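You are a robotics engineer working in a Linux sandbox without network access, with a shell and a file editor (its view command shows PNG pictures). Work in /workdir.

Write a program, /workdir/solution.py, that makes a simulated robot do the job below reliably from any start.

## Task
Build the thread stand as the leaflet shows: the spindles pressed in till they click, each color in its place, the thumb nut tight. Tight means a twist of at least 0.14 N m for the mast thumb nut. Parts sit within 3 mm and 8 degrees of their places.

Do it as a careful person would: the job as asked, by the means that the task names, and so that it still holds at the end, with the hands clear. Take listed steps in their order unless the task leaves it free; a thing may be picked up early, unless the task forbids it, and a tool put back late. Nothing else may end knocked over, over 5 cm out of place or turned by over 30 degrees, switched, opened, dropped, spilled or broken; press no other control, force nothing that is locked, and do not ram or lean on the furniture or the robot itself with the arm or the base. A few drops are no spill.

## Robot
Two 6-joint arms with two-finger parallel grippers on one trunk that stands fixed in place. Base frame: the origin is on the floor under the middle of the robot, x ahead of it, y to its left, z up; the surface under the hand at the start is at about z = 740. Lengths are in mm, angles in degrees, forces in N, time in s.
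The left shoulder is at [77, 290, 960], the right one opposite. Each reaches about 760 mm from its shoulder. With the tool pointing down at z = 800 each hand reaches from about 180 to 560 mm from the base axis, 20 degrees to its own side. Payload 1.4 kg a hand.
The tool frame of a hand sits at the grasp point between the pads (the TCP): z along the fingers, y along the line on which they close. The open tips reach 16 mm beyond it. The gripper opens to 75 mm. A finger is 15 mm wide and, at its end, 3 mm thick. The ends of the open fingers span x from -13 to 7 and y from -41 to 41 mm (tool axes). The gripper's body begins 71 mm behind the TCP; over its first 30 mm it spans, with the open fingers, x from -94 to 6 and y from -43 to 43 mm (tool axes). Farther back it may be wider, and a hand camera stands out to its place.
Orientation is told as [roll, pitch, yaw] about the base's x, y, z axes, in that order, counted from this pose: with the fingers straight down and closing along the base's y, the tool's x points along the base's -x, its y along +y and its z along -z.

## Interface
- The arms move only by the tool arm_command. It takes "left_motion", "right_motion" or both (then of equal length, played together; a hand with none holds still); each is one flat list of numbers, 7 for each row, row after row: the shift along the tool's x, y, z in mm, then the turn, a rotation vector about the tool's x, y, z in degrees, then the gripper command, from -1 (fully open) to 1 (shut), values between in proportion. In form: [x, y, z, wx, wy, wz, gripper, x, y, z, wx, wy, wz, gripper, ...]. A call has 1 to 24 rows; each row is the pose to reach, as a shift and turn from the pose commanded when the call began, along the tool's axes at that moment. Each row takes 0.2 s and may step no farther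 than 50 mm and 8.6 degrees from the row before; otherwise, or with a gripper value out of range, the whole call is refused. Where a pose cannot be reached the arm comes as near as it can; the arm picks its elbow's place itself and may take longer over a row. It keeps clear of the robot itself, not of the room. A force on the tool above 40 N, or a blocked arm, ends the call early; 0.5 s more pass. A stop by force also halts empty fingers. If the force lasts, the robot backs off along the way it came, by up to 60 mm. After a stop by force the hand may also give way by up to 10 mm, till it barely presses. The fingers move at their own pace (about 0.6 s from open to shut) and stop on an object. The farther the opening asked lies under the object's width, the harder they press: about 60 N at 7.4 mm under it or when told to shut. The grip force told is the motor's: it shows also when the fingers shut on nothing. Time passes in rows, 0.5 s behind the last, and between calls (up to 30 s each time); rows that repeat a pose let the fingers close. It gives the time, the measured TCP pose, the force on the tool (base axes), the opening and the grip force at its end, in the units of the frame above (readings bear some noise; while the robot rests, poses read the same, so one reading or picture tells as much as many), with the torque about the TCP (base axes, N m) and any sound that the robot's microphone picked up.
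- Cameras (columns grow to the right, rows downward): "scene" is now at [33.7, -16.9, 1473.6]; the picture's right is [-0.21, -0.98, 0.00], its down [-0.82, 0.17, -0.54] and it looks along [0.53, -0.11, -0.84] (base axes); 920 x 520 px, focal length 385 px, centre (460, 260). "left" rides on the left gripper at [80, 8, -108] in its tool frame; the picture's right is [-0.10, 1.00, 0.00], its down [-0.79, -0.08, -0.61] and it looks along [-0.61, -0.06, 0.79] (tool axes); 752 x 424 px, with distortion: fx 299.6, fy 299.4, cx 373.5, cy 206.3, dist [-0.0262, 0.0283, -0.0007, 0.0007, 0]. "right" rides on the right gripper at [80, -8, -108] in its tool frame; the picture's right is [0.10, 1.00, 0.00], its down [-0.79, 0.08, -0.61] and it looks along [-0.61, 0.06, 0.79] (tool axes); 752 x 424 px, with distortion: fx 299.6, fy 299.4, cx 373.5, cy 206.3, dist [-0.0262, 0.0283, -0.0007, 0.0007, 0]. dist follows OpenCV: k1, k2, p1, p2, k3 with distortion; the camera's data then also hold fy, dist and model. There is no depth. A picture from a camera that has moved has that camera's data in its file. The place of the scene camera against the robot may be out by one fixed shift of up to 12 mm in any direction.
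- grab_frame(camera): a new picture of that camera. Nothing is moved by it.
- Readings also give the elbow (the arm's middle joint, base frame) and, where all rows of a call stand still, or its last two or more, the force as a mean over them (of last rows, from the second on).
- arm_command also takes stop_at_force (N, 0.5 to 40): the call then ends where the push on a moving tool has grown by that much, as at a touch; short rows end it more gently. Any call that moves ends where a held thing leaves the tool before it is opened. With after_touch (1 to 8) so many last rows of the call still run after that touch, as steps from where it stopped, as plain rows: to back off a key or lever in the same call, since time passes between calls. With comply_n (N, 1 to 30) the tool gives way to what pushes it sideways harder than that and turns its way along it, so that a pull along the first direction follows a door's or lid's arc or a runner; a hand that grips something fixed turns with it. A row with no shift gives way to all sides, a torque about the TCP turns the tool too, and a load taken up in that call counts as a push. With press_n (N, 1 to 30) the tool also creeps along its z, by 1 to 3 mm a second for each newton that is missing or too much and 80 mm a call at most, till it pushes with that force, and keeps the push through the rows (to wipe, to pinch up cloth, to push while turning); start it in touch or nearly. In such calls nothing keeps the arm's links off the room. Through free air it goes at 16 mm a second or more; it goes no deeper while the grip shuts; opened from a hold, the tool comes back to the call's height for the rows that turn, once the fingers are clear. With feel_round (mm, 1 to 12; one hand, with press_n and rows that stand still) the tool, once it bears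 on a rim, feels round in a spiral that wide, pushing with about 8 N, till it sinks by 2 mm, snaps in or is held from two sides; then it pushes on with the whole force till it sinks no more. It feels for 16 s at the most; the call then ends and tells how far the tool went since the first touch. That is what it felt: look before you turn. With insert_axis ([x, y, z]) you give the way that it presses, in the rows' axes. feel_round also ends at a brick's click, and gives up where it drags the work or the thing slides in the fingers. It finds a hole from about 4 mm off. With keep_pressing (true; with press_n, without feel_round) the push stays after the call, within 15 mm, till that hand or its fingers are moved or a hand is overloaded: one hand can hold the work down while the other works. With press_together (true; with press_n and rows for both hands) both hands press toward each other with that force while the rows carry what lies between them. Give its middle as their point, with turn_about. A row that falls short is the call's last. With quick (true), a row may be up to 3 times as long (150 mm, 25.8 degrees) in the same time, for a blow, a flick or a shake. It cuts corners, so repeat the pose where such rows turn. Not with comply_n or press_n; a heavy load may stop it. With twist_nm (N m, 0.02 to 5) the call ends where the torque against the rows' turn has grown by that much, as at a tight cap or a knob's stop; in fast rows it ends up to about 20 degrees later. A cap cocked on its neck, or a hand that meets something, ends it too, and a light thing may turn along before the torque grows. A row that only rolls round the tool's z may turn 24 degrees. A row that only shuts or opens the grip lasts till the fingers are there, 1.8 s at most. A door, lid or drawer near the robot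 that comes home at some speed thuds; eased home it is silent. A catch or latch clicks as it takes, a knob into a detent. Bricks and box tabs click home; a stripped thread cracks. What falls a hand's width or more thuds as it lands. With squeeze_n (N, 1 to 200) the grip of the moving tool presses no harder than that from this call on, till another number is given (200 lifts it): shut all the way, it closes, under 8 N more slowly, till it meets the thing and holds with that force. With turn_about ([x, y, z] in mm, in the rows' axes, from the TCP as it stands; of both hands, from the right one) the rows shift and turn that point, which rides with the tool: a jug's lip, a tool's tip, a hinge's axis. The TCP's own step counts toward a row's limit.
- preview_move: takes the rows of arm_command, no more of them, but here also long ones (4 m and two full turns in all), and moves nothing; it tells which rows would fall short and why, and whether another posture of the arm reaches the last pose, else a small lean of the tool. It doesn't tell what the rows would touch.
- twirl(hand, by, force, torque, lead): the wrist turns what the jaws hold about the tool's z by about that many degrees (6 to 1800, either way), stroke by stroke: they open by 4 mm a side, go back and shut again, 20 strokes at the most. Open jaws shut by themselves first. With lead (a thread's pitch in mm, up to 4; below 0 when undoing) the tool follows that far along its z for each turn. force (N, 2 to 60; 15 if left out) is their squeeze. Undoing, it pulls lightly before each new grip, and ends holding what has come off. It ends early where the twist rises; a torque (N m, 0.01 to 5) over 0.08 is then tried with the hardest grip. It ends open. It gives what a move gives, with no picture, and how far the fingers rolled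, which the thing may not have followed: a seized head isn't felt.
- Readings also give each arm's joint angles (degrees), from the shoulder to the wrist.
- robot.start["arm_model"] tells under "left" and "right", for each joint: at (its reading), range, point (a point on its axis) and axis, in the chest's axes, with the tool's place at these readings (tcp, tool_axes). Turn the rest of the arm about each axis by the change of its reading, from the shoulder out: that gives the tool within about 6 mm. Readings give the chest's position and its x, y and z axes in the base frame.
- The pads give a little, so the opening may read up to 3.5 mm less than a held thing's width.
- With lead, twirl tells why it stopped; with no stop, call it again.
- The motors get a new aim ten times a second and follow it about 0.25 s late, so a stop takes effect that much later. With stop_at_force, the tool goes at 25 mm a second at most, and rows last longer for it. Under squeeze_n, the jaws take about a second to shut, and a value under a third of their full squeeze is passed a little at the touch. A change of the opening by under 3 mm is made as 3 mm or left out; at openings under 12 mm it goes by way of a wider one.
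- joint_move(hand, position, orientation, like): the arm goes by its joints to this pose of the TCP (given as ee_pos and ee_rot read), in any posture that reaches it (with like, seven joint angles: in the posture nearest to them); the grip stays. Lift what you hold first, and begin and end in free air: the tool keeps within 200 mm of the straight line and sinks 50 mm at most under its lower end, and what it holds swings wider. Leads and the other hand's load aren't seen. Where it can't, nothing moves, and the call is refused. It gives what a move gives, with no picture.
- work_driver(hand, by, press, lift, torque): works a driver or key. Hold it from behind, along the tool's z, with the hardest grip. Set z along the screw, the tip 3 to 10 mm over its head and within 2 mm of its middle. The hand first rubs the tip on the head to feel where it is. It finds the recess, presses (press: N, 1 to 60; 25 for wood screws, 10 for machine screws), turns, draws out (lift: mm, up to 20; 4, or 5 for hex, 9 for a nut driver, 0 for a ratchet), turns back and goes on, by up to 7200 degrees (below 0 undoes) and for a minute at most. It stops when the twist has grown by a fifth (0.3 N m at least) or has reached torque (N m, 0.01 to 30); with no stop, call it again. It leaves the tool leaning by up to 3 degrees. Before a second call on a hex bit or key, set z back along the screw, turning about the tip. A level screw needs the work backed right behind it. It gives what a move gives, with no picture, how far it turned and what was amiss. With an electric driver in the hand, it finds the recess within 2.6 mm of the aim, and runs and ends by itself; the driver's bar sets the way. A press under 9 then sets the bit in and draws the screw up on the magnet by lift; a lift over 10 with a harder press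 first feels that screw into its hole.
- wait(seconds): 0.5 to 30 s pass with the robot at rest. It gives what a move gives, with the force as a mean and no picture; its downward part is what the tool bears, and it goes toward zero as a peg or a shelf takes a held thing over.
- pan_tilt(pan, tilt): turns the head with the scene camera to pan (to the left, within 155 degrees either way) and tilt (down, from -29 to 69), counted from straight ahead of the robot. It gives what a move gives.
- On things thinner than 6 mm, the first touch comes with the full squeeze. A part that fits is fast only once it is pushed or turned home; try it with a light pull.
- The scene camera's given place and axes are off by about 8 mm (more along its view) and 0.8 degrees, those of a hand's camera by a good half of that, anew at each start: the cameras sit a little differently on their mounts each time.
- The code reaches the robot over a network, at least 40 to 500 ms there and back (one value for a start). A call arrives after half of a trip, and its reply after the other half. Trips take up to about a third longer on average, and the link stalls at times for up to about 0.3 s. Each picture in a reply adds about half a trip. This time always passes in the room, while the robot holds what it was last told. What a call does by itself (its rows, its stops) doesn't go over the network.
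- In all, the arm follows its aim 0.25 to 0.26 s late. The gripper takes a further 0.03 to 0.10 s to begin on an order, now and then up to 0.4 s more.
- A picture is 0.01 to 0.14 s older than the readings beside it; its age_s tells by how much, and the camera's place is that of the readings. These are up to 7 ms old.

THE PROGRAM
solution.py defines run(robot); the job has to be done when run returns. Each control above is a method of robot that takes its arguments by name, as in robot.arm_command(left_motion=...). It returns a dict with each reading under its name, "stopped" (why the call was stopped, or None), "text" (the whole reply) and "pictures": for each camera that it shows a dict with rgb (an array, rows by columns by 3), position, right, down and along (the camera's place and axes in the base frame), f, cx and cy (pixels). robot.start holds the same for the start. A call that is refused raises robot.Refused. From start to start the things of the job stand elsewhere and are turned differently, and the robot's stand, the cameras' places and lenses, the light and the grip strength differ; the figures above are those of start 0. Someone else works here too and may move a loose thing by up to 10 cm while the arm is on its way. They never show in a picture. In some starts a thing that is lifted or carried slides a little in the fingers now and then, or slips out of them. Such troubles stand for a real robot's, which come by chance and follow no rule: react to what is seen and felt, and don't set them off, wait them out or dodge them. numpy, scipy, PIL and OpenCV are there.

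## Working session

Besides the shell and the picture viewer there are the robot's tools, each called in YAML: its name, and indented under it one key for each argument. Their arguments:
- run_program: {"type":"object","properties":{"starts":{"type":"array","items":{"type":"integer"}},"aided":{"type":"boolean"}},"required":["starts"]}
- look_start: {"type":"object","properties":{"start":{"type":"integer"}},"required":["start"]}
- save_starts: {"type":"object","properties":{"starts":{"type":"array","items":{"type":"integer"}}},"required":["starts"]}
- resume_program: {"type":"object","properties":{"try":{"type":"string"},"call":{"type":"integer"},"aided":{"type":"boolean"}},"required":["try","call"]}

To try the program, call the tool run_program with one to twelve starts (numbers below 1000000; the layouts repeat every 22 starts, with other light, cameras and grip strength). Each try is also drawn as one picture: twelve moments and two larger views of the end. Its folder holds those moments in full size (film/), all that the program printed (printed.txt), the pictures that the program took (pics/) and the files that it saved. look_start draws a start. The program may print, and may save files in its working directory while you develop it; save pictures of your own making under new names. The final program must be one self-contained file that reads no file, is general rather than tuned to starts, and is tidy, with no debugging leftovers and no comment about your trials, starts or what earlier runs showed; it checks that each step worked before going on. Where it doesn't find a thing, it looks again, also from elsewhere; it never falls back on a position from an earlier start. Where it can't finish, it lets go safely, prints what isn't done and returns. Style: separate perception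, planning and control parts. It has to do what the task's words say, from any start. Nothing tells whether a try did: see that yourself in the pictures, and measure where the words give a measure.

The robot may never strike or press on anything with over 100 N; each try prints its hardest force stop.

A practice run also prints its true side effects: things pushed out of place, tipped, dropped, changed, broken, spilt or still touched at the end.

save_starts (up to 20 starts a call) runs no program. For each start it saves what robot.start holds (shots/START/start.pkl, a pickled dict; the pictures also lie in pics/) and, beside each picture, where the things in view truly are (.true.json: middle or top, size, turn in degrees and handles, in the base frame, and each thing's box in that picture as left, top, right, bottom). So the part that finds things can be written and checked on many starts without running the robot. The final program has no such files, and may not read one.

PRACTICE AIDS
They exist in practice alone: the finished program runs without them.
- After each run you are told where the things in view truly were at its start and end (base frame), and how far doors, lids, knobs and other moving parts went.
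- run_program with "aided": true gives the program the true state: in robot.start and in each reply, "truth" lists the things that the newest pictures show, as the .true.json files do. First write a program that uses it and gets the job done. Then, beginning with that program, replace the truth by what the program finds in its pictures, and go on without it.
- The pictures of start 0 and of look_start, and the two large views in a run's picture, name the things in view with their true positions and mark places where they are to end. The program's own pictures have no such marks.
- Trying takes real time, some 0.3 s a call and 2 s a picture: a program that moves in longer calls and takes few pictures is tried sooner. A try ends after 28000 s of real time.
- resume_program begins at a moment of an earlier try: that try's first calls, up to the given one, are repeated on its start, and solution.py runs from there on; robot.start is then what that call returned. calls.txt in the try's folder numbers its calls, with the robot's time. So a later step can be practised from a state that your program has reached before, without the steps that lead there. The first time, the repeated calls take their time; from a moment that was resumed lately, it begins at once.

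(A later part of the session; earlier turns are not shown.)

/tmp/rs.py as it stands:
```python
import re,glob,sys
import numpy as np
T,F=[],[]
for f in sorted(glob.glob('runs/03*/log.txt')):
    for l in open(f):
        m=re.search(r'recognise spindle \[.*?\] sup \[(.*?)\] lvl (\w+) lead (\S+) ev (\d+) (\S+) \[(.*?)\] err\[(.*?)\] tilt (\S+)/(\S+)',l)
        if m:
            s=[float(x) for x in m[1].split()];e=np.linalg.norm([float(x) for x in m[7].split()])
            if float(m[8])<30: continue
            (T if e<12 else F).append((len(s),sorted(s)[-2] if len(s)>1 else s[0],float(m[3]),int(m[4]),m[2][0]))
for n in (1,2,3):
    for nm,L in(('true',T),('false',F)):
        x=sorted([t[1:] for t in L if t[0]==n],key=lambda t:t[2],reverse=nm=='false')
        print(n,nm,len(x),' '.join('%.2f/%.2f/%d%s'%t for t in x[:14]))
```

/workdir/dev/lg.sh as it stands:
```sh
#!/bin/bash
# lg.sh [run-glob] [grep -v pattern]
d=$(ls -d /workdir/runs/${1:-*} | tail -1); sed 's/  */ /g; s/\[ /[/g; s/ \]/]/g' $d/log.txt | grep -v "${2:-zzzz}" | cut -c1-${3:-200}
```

```bash
cd /workdir; cat dev/tracing.py | cut -c1-220; sed -n 1,279p src/d_fitting.py | grep -n "def \|class \|\"\"\"" | cut -c1-170
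```

```text
"development traces"
import time,pickle,numpy as np,cv2,traceback,sys
np.set_printoptions(precision=2,suppress=True,linewidth=200)
from a_geometry import *
STATE={'truth':[],'n':0,'origin':np.zeros(3),'file':None,'t0':time.time(),'clock':0}
SHOTS=[]
def log(*a):
    if STATE['file'] is None: STATE['file']=open('log.txt','w',buffering=1)
    print(f"#{STATE['n']}",*a,file=STATE['file'])
NAMES={'bobbin':'wound bobbin','thumb nut':'mast thumb nut','mast':'square mast'}
def truth_of(part,T=None):
    T=part.T if T is None else T
    if T is None: return None
    ts=[t for t in STATE['truth'] if 'centre' in t and (t['name']==NAMES.get(part.name,part.name) or part.colour and t['name']==part.colour+' thread cone')]
    return min(ts,key=lambda t:norm(np.array(t['centre'])-STATE['origin']-apply(T,part.shape.middle))) if ts else None
def err(part,T=None):
    t=truth_of(part,T)
    if not t: return ''
    T=part.T if T is None else T;m=part.shape.middle if part.kind.name!='cone' else np.array([0,0,29.])
    return f"err{(apply(T,m)-(np.array(t['centre'])-STATE['origin'])).round(1)} tilt {angle_between(axis_of(T),Z):.1f}/{t['tilt']}"
def tru(*names): return ' '.join(f"{t['name'].split()[-1]}{np.array(t['centre'])-STATE['origin']} y{t['yaw']} t{t['tilt']}" for t in STATE['truth'] if t['name'] in names)
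def dump(view,items,tag):
    SHOTS.append(dict(jpg=cv2.imencode('.jpg',view.rgb.astype(np.uint8),[cv2.IMWRITE_JPEG_QUALITY,96,cv2.IMWRITE_JPEG_SAMPLING_FACTOR,cv2.IMWRITE_JPEG_SAMPLING_FACTOR_444])[1],camera=view.camera,focal=view.focal,centre=v
def save(): pickle.dump(SHOTS,open('shots.pkl','wb'))
def desc(T):
    z=axis_of(T);return f"az{bearing(z):.0f} tilt{angle_between(z,-Z):.0f} lean{np.degrees(np.arcsin(T[2,1])):.0f}"
def push(self):
    _, points, axes = self.chain.forward(self.posture);levers = np.cross(axes, place_of(self.reading) - points) / 1000
    return axes_of(self.calibration.robot_base) @ np.linalg.solve(levers.T @ (levers / self.STIFFNESS[:, None]) * 1000, place_of(self.aim) - place_of(self.reading))
def state(arm,goal):
    d=difference(arm.lead,goal).round(1);return f"off{d} push{push(arm).round(1)} F{arm.read('ft_force')} w{arm.opening}"
def checkpoint(job,name):
    from c_things import Kind,Grip,BOBBIN,NUT,HOLDER,CONE,SPINDLE,MAST,BAR
    K=[BOBBIN,NUT,HOLDER,CONE,SPINDLE,MAST,BAR];link=job.link;r=link.robot;link.robot=None;rd=link.readings;link.readings=None
    class P(pickle.Pickler):
        def persistent_id(s,o):
            if isinstance(o,Kind): return ('k',o.name)
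            for k in K:
                if o is k.shape: return ('s',k.name)
    P(open(f'cp_{name}.pkl','wb')).dump((job,STATE['origin'],STATE['n']));link.robot=r;link.readings=rd
def restore(robot,path):
    from c_things import BOBBIN,NUT,HOLDER,CONE,SPINDLE,MAST,BAR
    class U(pickle.Unpickler):
        def persistent_load(s,i): k=[k for k in (BOBBIN,NUT,HOLDER,CONE,SPINDLE,MAST,BAR) if k.name==i[1]][0];return k if i[0]=='k' else k.shape
    job,o,STATE['n']=U(open(path,'rb')).load();job.link.robot=Spy(robot);STATE['origin']=o;job.link.readings=robot.start;return job
def trace(what,*a):
    if what=='anchor':
        sg,arm,view,f=a;dump(view,[],arm.name[0]);view.arm=arm
        log('   look',view.shot,arm.name[0],'sup',' '.join(f'{f.support(b):.2f}/{len(f.matches(b))}' for b in sg.bodies if len(f.matches(b))),'ign',len(view.ignored),'tw',f.twists.get(view.freedoms[0],np.zeros(6)).round(
    elif what=='find':
        sg,part,body,f=a
        if f.support()<.4: log('  WEAK find',part.name,'sup %.2f n %d'%(f.support(),len(f.matches())),err(part,f.pose(body)))
        sg.subject=part
    elif what=='recognise':
        r=a[0];part=r.part;b=r.best
        for v in r.views:
            if hasattr(v,'shot'): SHOTS[v.shot]['items']=[i for i in SHOTS[v.shot]['items'] if i[0]=='base']+[(part.kind.name,b.T)]
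        log('  recognise',part.name,[getattr(v,'shot',0) for v in r.views],'sup',np.array(b.supports),'lvl',b.is_level,'lead %.2f ev %.0f'%(r.lead,b.evidence),'SURE' if r.is_sure else '-',b.middle.round(),err(part,b.T))
    elif what=='conclude':
        sg,f=a
        for v in sg.views:
            SHOTS[v.shot]['camera']=v.arm.tool@v.arm.mount;SHOTS[v.shot]['items']=[('base',sg.world.base)]+[(p.kind.name,p.T) for p in sg.world.placed()]
        p=getattr(sg,'subject',None)
        if p in sg.parts:
            b=sg.parts[p];log('   fit',p.name,[v.shot for v in sg.views],' '.join(f'{f.support(b,v):.2f}/{len(f.matches(b,v))}' for v in sg.views),f.twists[b.freedoms[0]].round(1),err(p),'base',difference(sg.world.base,n
    elif what=='lookout': z=axis_of(a[2]);log('   lookout',a[0].name[0],'cost %.1f az %.0f tilt %.0f'%(a[1],bearing(z),angle_between(z,-Z)),place_of(a[2]).round(),'legs',a[3] and len(a[3])-1)
    elif what=='closed': log('  closed',a[1].name,'w',a[0].opening,'g',a[0].read('grip_force'),'off',difference(a[0].tool,a[2]).round(1))
    elif what=='line_up': log('  line_up',a[1].name,'miss',a[2].round(1),a[3])
    elif what in('bear','turn','rub','slid','pressed'): log(' ',what,state(*a[:2]),*a[2:])
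    elif what=='plan':
        p,t=a;log(' PLAN',p.name,p.middle.round(),t and f"{t.arm.name} final={t.final} cost {t.cost:.1f} {desc(p.T@t.tool_on_part)} hold {desc(t.grip.holding)} to {place_of(t.goal).round()}")
    elif what=='drag': log('  DRAG',a[0].name,a[0].middle.round(),a[1].name,desc(a[2]),a[3].round())
    elif what=='set_down': log('  set_down',a[0].name,err(a[0]))
    elif what=='gap': log('  gap %.2f'%a[0].gap,'skew %.1f'%difference(a[0].bar.T,a[0].world.base)[5],tru('mast thumb nut','guide bar','thread stand base'))
    elif what=='stroke': s=a[0];log('  stroke',*a[1:],'turned %.0f'%(bearing(axis_of(s.arm.tool))-s.first),'dz %.1f'%(s.arm.tool-s._tools(s.first))[2,3],'M',s.arm.read('ft_torque'),'w',s.arm.opening)
    elif what=='step': log('STEP',a[1],'clock',STATE['clock'],'real %.0f'%(time.time()-STATE['t0']),'cpu %.0f'%time.process_time());checkpoint(a[0],STATE['n']);save()
    elif what=='mishap': log('MISHAP',a[1] if type(a[1]).__name__=='Mishap' else 'Error '+repr(a[1]),'@',' < '.join(f.name for f in traceback.extract_tb(a[1].__traceback__)[:0:-1]));checkpoint(a[0],STATE['n']);save()
    else: log(' ',*a)
class Spy:
    KNOWN=('left','right','chest','head','clock','text','truth','pictures','arm_model','taken')
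    def __init__(s,robot):
        s.robot=robot;s.start=robot.start;s.Refused=robot.Refused;STATE['truth']=robot.start.get('truth') or [];s.prev={};s.orient()
    def orient(s):
        for t in STATE['truth']:
            if t['name']=='square mast' and not STATE['origin'].any(): b=t['centre'];STATE['origin']=np.array([b[0]-133.5,round((b[1]-185)/10)*10,751.])
    def __getattr__(s,name):
        def call(**k):
            try: r=getattr(s.robot,name)(**k)
            finally: STATE['n']+=1
            STATE['truth']=r.get('truth') or STATE['truth'];STATE['clock']=r.get('clock',STATE['clock']);s.orient()
            if name!='grab_frame':
                extra=[l for l in r['text'].split('\n') if l and (not l.startswith(s.KNOWN) or l.startswith(('left hand','right hand')))]
                if extra: log('  !',name,*[e[:260] for e in extra])
            return r
        return call
def resumed(robot,path,body):
    import n_job
    job=restore(robot,path)
    for p in job.world.parts:
        for k,v in dict(backdrop=None,lost_at=np.zeros(3),dead_ends=[]).items():
            if not hasattr(p,k): setattr(p,k,v)
    for a in job.world.arms:
        a.update()
        if not hasattr(a,'snags'): a.snags=[]
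    try: body(job,job.world)
    except Exception: log(traceback.format_exc());print(traceback.format_exc())
    finally: log('END',STATE['clock']);save()
def cont(job,w,upto=None):
    "continues the job from a checkpoint"
    from n_job import BOBBIN,MAST,SPINDLE,HOLDER,CONE,BAR,NUT,Place,at,BOBBIN_SEAT,MAST_SEAT,SPINDLE_SEATS,COLLAR,FLANGE,MAST_SHOULDER,BAR_THICKNESS,THREAD_START,unseen_parts,Mishap
    import n_job;job.to_do+=['x']*9
    def fit(kind,places,colours=None):
        done=[p for p in w.seated if p.kind is kind];n=len(done)
        r=done+job.fit(kind,places[n:],colours and colours[n:])
        if kind.name==upto: raise StopIteration
        return r
    try:
        fit(BOBBIN,[Place(BOBBIN_SEAT)]);mast,=fit(MAST,[Place(MAST_SEAT)]);sp=fit(SPINDLE,[Place(s) for s in SPINDLE_SEATS])
        hs=fit(HOLDER,[Place(at(0,0,COLLAR),s) for s in sp]);fit(CONE,[Place(at(0,0,FLANGE),h) for h in hs],[p.colour for p in w.parts if p.kind is CONE])
        bar,=fit(BAR,[Place(at(0,0,MAST_SHOULDER),mast)]);nut,=(p for p in w.parts if p.kind is NUT)
        job.persist(job.fasten,nut,Place(at(0,0,BAR_THICKNESS+THREAD_START),bar));abs(w.skew_of(bar)-.5)>2.5 and job.persist(n_job.centre_bar,w,bar,min(w.skew_of(bar)+5,.5));print('unseen',job.persist(unseen_parts,w))
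    except StopIteration: pass
    job.finish()
10:class View:
11:    """A picture, the pose of its camera and how that may be off, and what is known to stand in front of the things."""
13:    def __init__(self, picture):
24:    def at(self, camera):
30:    def eye(self):
33:    def _distorted(self, xy):
41:    def local(self, points):
44:    def project(self, points):
48:    def ray(self, pixels):
55:    def on_level(self, pixels, z):
59:    def scale(self, point):
60:        """Pixels per mm at this point."""
63:    def silhouette(self, shape, T, grow=0):
71:    def is_free(self, pixels):
77:    def colours(self, pixels):
83:    def edge_maps(self):
84:        """For eight directions, how clear an edge runs across that direction near each pixel (0 to 1)."""
97:def visible_edges(view, shape, T, others=(), gap=3.0):
98:    """Edge points of the shape at T that show in the view: their places, pixels and pixel normals."""
114:def edge_candidates(view, pixels, normals, reach, count=4):
115:    """The clearest edges along each normal: their offsets in pixels and their clearness (0 to 1)."""
131:def pixel_rates(view, points, normals, pivot):
132:    """How far the points move along their normals, in pixels, for each part of a twist about the pivot."""
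139:def best_shift(view, pixels, normals, reach):
140:    """The shift of the picture points that lays them best on edges, and the mean clearness there."""
152:def scatter(shift, angle, axes=np.eye(3)):
153:    """The covariance of a twist with these spreads (numbers, or triples along the axes)."""
157:class Freedom:
158:    """A way in which things may be off: by a twist about the pivot with this covariance."""
160:    def __init__(self, pivot, covariance):
165:class Body:
166:    """A shape at a pose from which it may be off by its freedoms."""
168:    def __init__(self, shape, T, *freedoms):
172:def displaced(T, freedoms, twists):
178:class Outline:
179:    """The edges of a body that show in a view, and how fast they move with each of the freedoms."""
183:    def __init__(self, view, body, twists, freedoms, others, gap):
196:    def swell(self):
201:def outlines(views, bodies, twists, freedoms, others, gap):
208:def search(view, bodies, twists, freedom, reach, others=(), gap=3.0):
209:    """Slides the bodies' edges over the picture by one freedom. Gives the best match's score and twists."""
220:def best_of(scored, count):
224:class Fit:
225:    """The twists of the views' and the bodies' freedoms at which the bodies' edges lie on those in the pictures."""
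227:    def __init__(self, views, bodies, twists, others=(), blurs=(4, 2, 1, 0.6), gap=3.0, only=None):
238:    def _improve(self, blur):
260:    def pose(self, body):
263:    def covariance(self, freedom):
267:    def matches(self, body=None, view=None):
268:        """For each edge point that should show, how well it does (0 to 1)."""
272:    def support(self, body=None, view=None):
273:        """The share of the edges that show where they should; a few points alone count for little."""
278:    def merit(self):
```

```bash
cd /workdir; cat >> /tmp/rs.py <<'E'
print()
for n in (2,3):
  for nm,L in(('true',T),('false',F)):
    x=[t for t in L if t[0]==n];print(n,nm,len(x),[t[1:4] for t in x if (t[1]>.37 and t[2]>.27 and t[3]>55)!=(nm=='true')])
E
python3 /tmp/rs.py | tail -4; dev/lg.sh 037_start15 look 170 | awk -F'[# ]' '$2>=128 && $2<165' | head -14; grep -l "slipped\|has slid" runs/0[123]*/log.txt | grep -v 037 | while read f; do echo $f $(grep -c STEP $f); grep -A12 "slipped" $f | grep "slipped\|SURE" | sed 's/  */ /g; s/check_hold < play < must_play <//' | cut -c1-150 | head -4; done
```

```text
2 true 36 [(0.36, 0.31, 102), (0.36, 0.39, 101)]
2 false 184 [(0.38, 0.45, 64), (0.39, 0.33, 57), (0.38, 0.3, 56)]
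3 true 31 []
3 false 93 [(0.39, 0.4, 63), (0.38, 0.48, 94), (0.45, 0.7, 106)]
#134 WEAK find spindle sup 0.37 n 134 err[-0. 2.1 -0.2] tilt 92.8/93
#134 fit spindle [35] 0.39/112 [-0.1 2.5 0. -0. -0. 2.1] err[0.1 2.3 -0.1] tilt 92.9/93 base [0.1 0. -0.]
#136 fit spindle [36] 0.41/70 [0.7 1.4 0.1 -0. -0. 2.3] err[0.9 3.7 -0.] tilt 92.9/93 base [0.1 -0. -0.]
#139 closed spindle w 6.6 g 53.9 off [-2.4 -7.1 2.6 -1.6 0.3 0.5]
#143 WEAK find spindle sup 0.02 n 115 err[-0.8 -0.6 2.1] tilt 91.0/88
#143 WEAK find spindle sup 0.06 n 60 err[8.3 5.2 -0.4] tilt 128.8/88
#149 set_down spindle err[0.7 -3.8 3.4] tilt 92.7/93
#152 recognise spindle [38] sup [0.24] lvl False lead 0.10 ev 9 - [-165. 162. -0.] err[-5.9 0.1 3.8] tilt 108.5/93
#158 recognise spindle [39] sup [0.45] lvl True lead 0.06 ev 48 - [-75. 13. -5.] err[-46.2 -157.2 -50.5] tilt 93.0/0
#161 recognise spindle [39, 40] sup [0.36 0.23] lvl True lead 0.03 ev 43 - [-80. 12. 7.] err[79.5 -150. 10.5] tilt 92.8/93
#163 recognise spindle [41] sup [0.46] lvl True lead 0.00 ev 45 - [-68. -22. -4.] err[-39.1 -191.8 -50.4] tilt 93.0/0
runs/024_start12/log.txt 3
#159 MISHAP the spindle slipped out of the left hand @  follow < travel < carry_over < line_up < put_in < install
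runs/024_start8/log.txt 15
#453 MISHAP the blue cone slipped out of the right hand @  follow < travel < carry_over < line_up < put_in < install
#458 recognise blue cone [111] sup [0.81] lvl True lead 0.49 ev 162 SURE [ 4. -390. 20.] err[ 0.4 0.4 -0.1] tilt 0.1/0
runs/027_start12/log.txt 6
#275 MISHAP the cone holder slipped out of the left hand @  follow < travel < carry_over < line_up < put_in < install
#285 recognise cone holder [65, 66] sup [0.57 0.57] lvl True lead 0.43 ev 128 SURE [236. 288. 3.] err[ 0.1 0.2 -0. ] tilt 115.2/116
runs/027_start3/log.txt 2
#231 MISHAP the mast slipped out of the left hand @  nudge < correct < settle < set_down < put_aside < recover
runs/030_start65/log.txt 9
#407 MISHAP the red cone slipped out of the right hand @  follow < travel < set_down < fetch < install
#415 recognise red cone [95, 96] sup [0.58 0.59] lvl True lead 0.57 ev 228 SURE [-261. -276. 8.] err[-1.3 0.2 0.4] tilt 95.8/97
runs/030_start66/log.txt 6
#73 MISHAP the cone holder slipped out of the left hand @  nudge < correct < shift < take < move_aside
#83 recognise cone holder [18] sup [0.61] lvl True lead 0.65 ev 86 SURE [243. 150. 3.] err[0.9 0. 0.3] tilt 0.1/0
#89 recognise cone holder [19] sup [0.61] lvl True lead 0.62 ev 87 SURE [244. 149. 3.] err[ 1.1 -0.8 0.3] tilt 0.1/0
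runs/036_start68/log.txt 15
#349 MISHAP the cone holder slipped out of the left hand @  follow < travel < carry_over < line_up < put_in < install
#357 recognise cone holder [83] sup [0.7] lvl True lead 0.85 ev 126 SURE [268. -15. 3.] err[0.6 0.8 0.2] tilt 0.1/0
#371 recognise cone holder [85] sup [0.73] lvl True lead 0.76 ev 125 SURE [211. 5. 3.] err[ 1.3 -0.4 0.2] tilt 0.0/0
```

```bash
cd /workdir; dev/lg.sh 037_start15 "recognise\|lookout\|WEAK" 150 | awk -F'[# ]' '$2>=134 && $2<260' | grep "look\|!" | cut -c1-120 | head -34
```

```text
#134 look 35 l sup 0.62/115 0.75/139 ign 0 tw [-0.7 0.3 0.1 -0. 0.1 -0.]
#136 look 36 l sup 0.67/118 0.53/49 ign 0 tw [-0. 0. -0.1 0. 0. -0.]
#143 look 37 l sup 0.46/69 0.08/276 ign 2 tw [-3.7 -3.3 1.1 -0.4 0.2 0.1]
#152 look 38 l sup 0.72/187 0.11/115 ign 1 tw [-1.5 -1.6 -1.6 -0.1 -0. 0.5]
#158 look 39 r sup 0.78/152 0.07/361 ign 2 tw [-1.9 -1.1 -0.3 -0.1 0. 0.3]
#161 look 40 r sup 0.55/112 0.05/267 ign 2 tw [-0.8 -1.6 1.9 -0.2 0.1 0.5]
#163 look 41 r sup 0.62/171 0.05/332 ign 2 tw [1.2 -0.2 -1.6 -0.1 0.3 1.2]
#165 look 42 r sup 0.57/93 0.04/281 ign 2 tw [-1.7 1.2 1.1 -0.1 0.1 0.3]
#168 look 43 r sup 0.57/99 0.08/359 ign 2 tw [-1. 1.3 2.1 0.2 0.2 0.1]
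#171 look 44 r sup 0.67/258 0.05/333 ign 1 tw [1.7 -1.1 -1.6 -0. 0. 0.9]
#174 look 45 r sup 0.64/141 0.05/324 ign 2 tw [-1. -0.9 0.7 -0.2 -0.1 0.3]
#178 look 46 r sup 0.74/109 0.07/368 ign 2 tw [-0.5 -2.9 -0.6 0.1 -0.3 0.3]
#181 look 47 r sup 0.58/113 0.08/286 ign 2 tw [3.4 -1.1 2. -0.1 0.6 0.3]
#184 look 48 r sup 0.70/82 ign 1 tw [0. -1.6 0.5 -0.3 0. -0.]
#187 look 49 r sup 0.62/108 0.10/346 ign 2 tw [-0.6 4.4 7.9 0.1 0. 0.4]
#190 look 50 r sup 0.66/131 0.15/240 ign 1 tw [-0.9 1.6 2.9 -0.4 -0.1 0.2]
#192 look 51 l sup 0.61/164 0.06/118 ign 1 tw [-3.8 -1.2 -0.8 -0.3 -0.2 0.2]
#195 look 52 l sup 0.74/172 0.15/90 ign 1 tw [-0.6 -1.3 -0.6 0. -0.1 0.1]
#198 look 53 l sup 0.48/158 0.05/349 ign 2 tw [-1.9 2.6 -1.3 -0.3 0.3 0.5]
#201 look 54 r sup 0.78/223 0.05/109 ign 1 tw [-1.1 0.2 0.2 0.2 0. 0.1]
#207 look 55 l sup 0.61/95 0.09/341 ign 2 tw [-4.1 -2.6 1.1 -0.3 0.1 -0.3]
#209 look 56 l sup 0.46/59 0.10/305 ign 2 tw [-3.8 -1.8 2.4 -0.5 0.2 -0.4]
#219 look 57 l sup ign 2 tw [0. 0. 0. 0. 0. 0.]
#228 look 58 l sup 0.75/77 ign 1 tw [-0.2 -3.8 1.1 -0.3 0.3 0.1]
#231 look 59 l sup ign 2 tw [0. 0. 0. 0. 0. 0.]
#234 look 60 l sup 0.68/64 ign 1 tw [0.3 -1.1 1.4 -0. -0.1 -0.1]
#240 look 61 r sup 0.80/161 0.07/361 ign 1 tw [-2.1 -0.9 -0.7 -0.2 -0. 0.3]
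#243 look 62 r sup 0.55/108 0.05/269 ign 2 tw [-0.4 -1.2 2.5 -0.1 0.3 0.4]
#247 look 63 l sup 0.42/107 0.10/401 ign 2 tw [3.5 5.5 -4.1 -0.3 -0. -0.6]
#250 look 64 r sup 0.63/201 0.08/413 ign 2 tw [2.5 -1. 1.3 -0.1 0.3 1.]
#253 look 65 l sup 0.48/124 0.05/331 ign 2 tw [-2.7 5.8 -1.6 -0.3 -0. 0.2]
#256 look 66 l sup 0.79/78 ign 1 tw [-0.1 -1.2 0.3 -0.2 0.1 0.1]
#259 look 67 l sup ign 2 tw [0. 0. 0. 0. 0. 0.]
```

```bash
cd /workdir; cat dev/ed.py; grep -n "def gaps" -A22 src/c_shapes.py; grep -n "def eased" -A6 src/a_geometry.py; grep -n "def steps\|def grid\|def heading" -A3 src/a_geometry.py; for f in runs/03[06]*/log.txt runs/02[47]*/log.txt; do echo -n "$(grep -c ' pressed' $f)/$(grep -c 'snap' $f) "; done; echo; grep -h " pressed" runs/036*/log.txt | sed 's/  */ /g' | cut -c1-70 | head -8
```

```text
def P(p): return p if '/' in p else f'/workdir/src/{p}.py'
def sub(path,old,new,count=1):
    path=P(path);s=open(path).read();assert old in s,(path,old);open(path,'w').write(s.replace(old,new,count))
def between(path,a,b,new):
    path=P(path);s=open(path).read();i=s.index(a);j=s.index(b,i) if b else len(s);open(path,'w').write(s[:i]+new+s[j:])
120:    def gaps(self, poses, other, where, enough=25.0):
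121-        """The room between this shape at each of the poses and the other shape, up to enough."""
122-        relative = inverse(where) @ poses
123-        gaps = np.full(len(poses), enough)
124-        near = np.flatnonzero(other.distance(apply(relative, self.middle)) < self.radius + enough)
125-        for a, b, T in ((self, other, relative[near]), (other, self, inverse(relative[near]))):
126-            within = b.distance(apply(T, a.middle)) < a.radius + enough
127-            samples = np.c_[a.samples, np.ones(len(a.samples))].T.astype(np.float32)
128-            x, y, z = (T[within, i].astype(np.float32) @ samples for i in range(3))
129-            low, high = np.float32(b.bounds[0] - enough), np.float32(b.bounds[1] + enough)
130-            close = (x > low[0]) & (x < high[0]) & (y > low[1]) & (y < high[1]) & (z > low[2]) & (z < high[2])
131-            np.minimum.at(gaps, near[within][close.nonzero()[0]], b.distance(np.c_[x[close], y[close], z[close]]))
132-        return gaps
133:def eased(length):
134-    """Shares of a way that start and end gently and never step by more than 1 / length."""
135-    count = int(length * np.pi / 2) + 2
136-    return (1 - np.cos(np.pi * np.arange(1, count + 1) / count)) / 2
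137-
138-
139-def tool_pose(p, azimuth=0.0, tilt=0.0, roll=0.0):
97:def heading(angle):
98-    angle = np.radians(angle)
99-    return np.stack([np.cos(angle), np.sin(angle), 0 * angle], -1)
100-
--
122:def grid(*ranges):
123-    """All combinations of the values, as one flat array for each range."""
124-    return [values.ravel() for values in np.meshgrid(*ranges, indexing="ij")]
125-
--
127:def steps(reach, step):
128-    """Values a step apart that cover -reach to reach, 0 among them."""
129-    count = int(round(reach / step))
130-    return step * np.arange(-count, count + 1.0)
3/3 4/3 4/3 3/3 4/3 3/3 3/3 3/3 5/3 3/3 4/3 3/3 3/3 3/3 3/3 6/3 3/3 3/3 0/0 3/3 0/0 3/3 3/3 3/3 3/3 3/3 4/3 0/0 3/3 3/3 0/0 3/3 
#167 pressed off[-1.2 -0.4 1.7 0.2 0.7 0.2] push[-3.6 1.9 3. ] F[ 2.1 
#168 pressed off[-1.2 -0.6 0.2 0.3 0.7 0.1] push[-1.1 0.6 -1.3] F[0.1 
#212 pressed off[-3.4 1.4 1.3 0.4 1.1 0. ] push[-4.2 3.2 3.2] F[ 2. -1
#213 pressed off[-3.6 1.1 -0.5 0.6 1.1 -0.2] push[-1.5 1.4 -0.8] F[ 2.
#249 pressed off[-0.9 0.3 0. 0.4 0.4 0.2] push[-2.1 2.2 1.1] F[ 0.7 -1
#206 pressed off[-0.5 0.8 -0.2 0.7 0.8 -0.1] push[-2.3 2.2 0.6] F[-0.5
#242 pressed off[-0.9 0.1 -0.3 0.5 0.7 0.3] push[-2.7 2.4 0.4] F[ 1.3 
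#280 pressed off[-1. -0.2 -0.3 0.1 0.2 0. ] push[-3.3 -1.1 3. ] F[ 3.7
```

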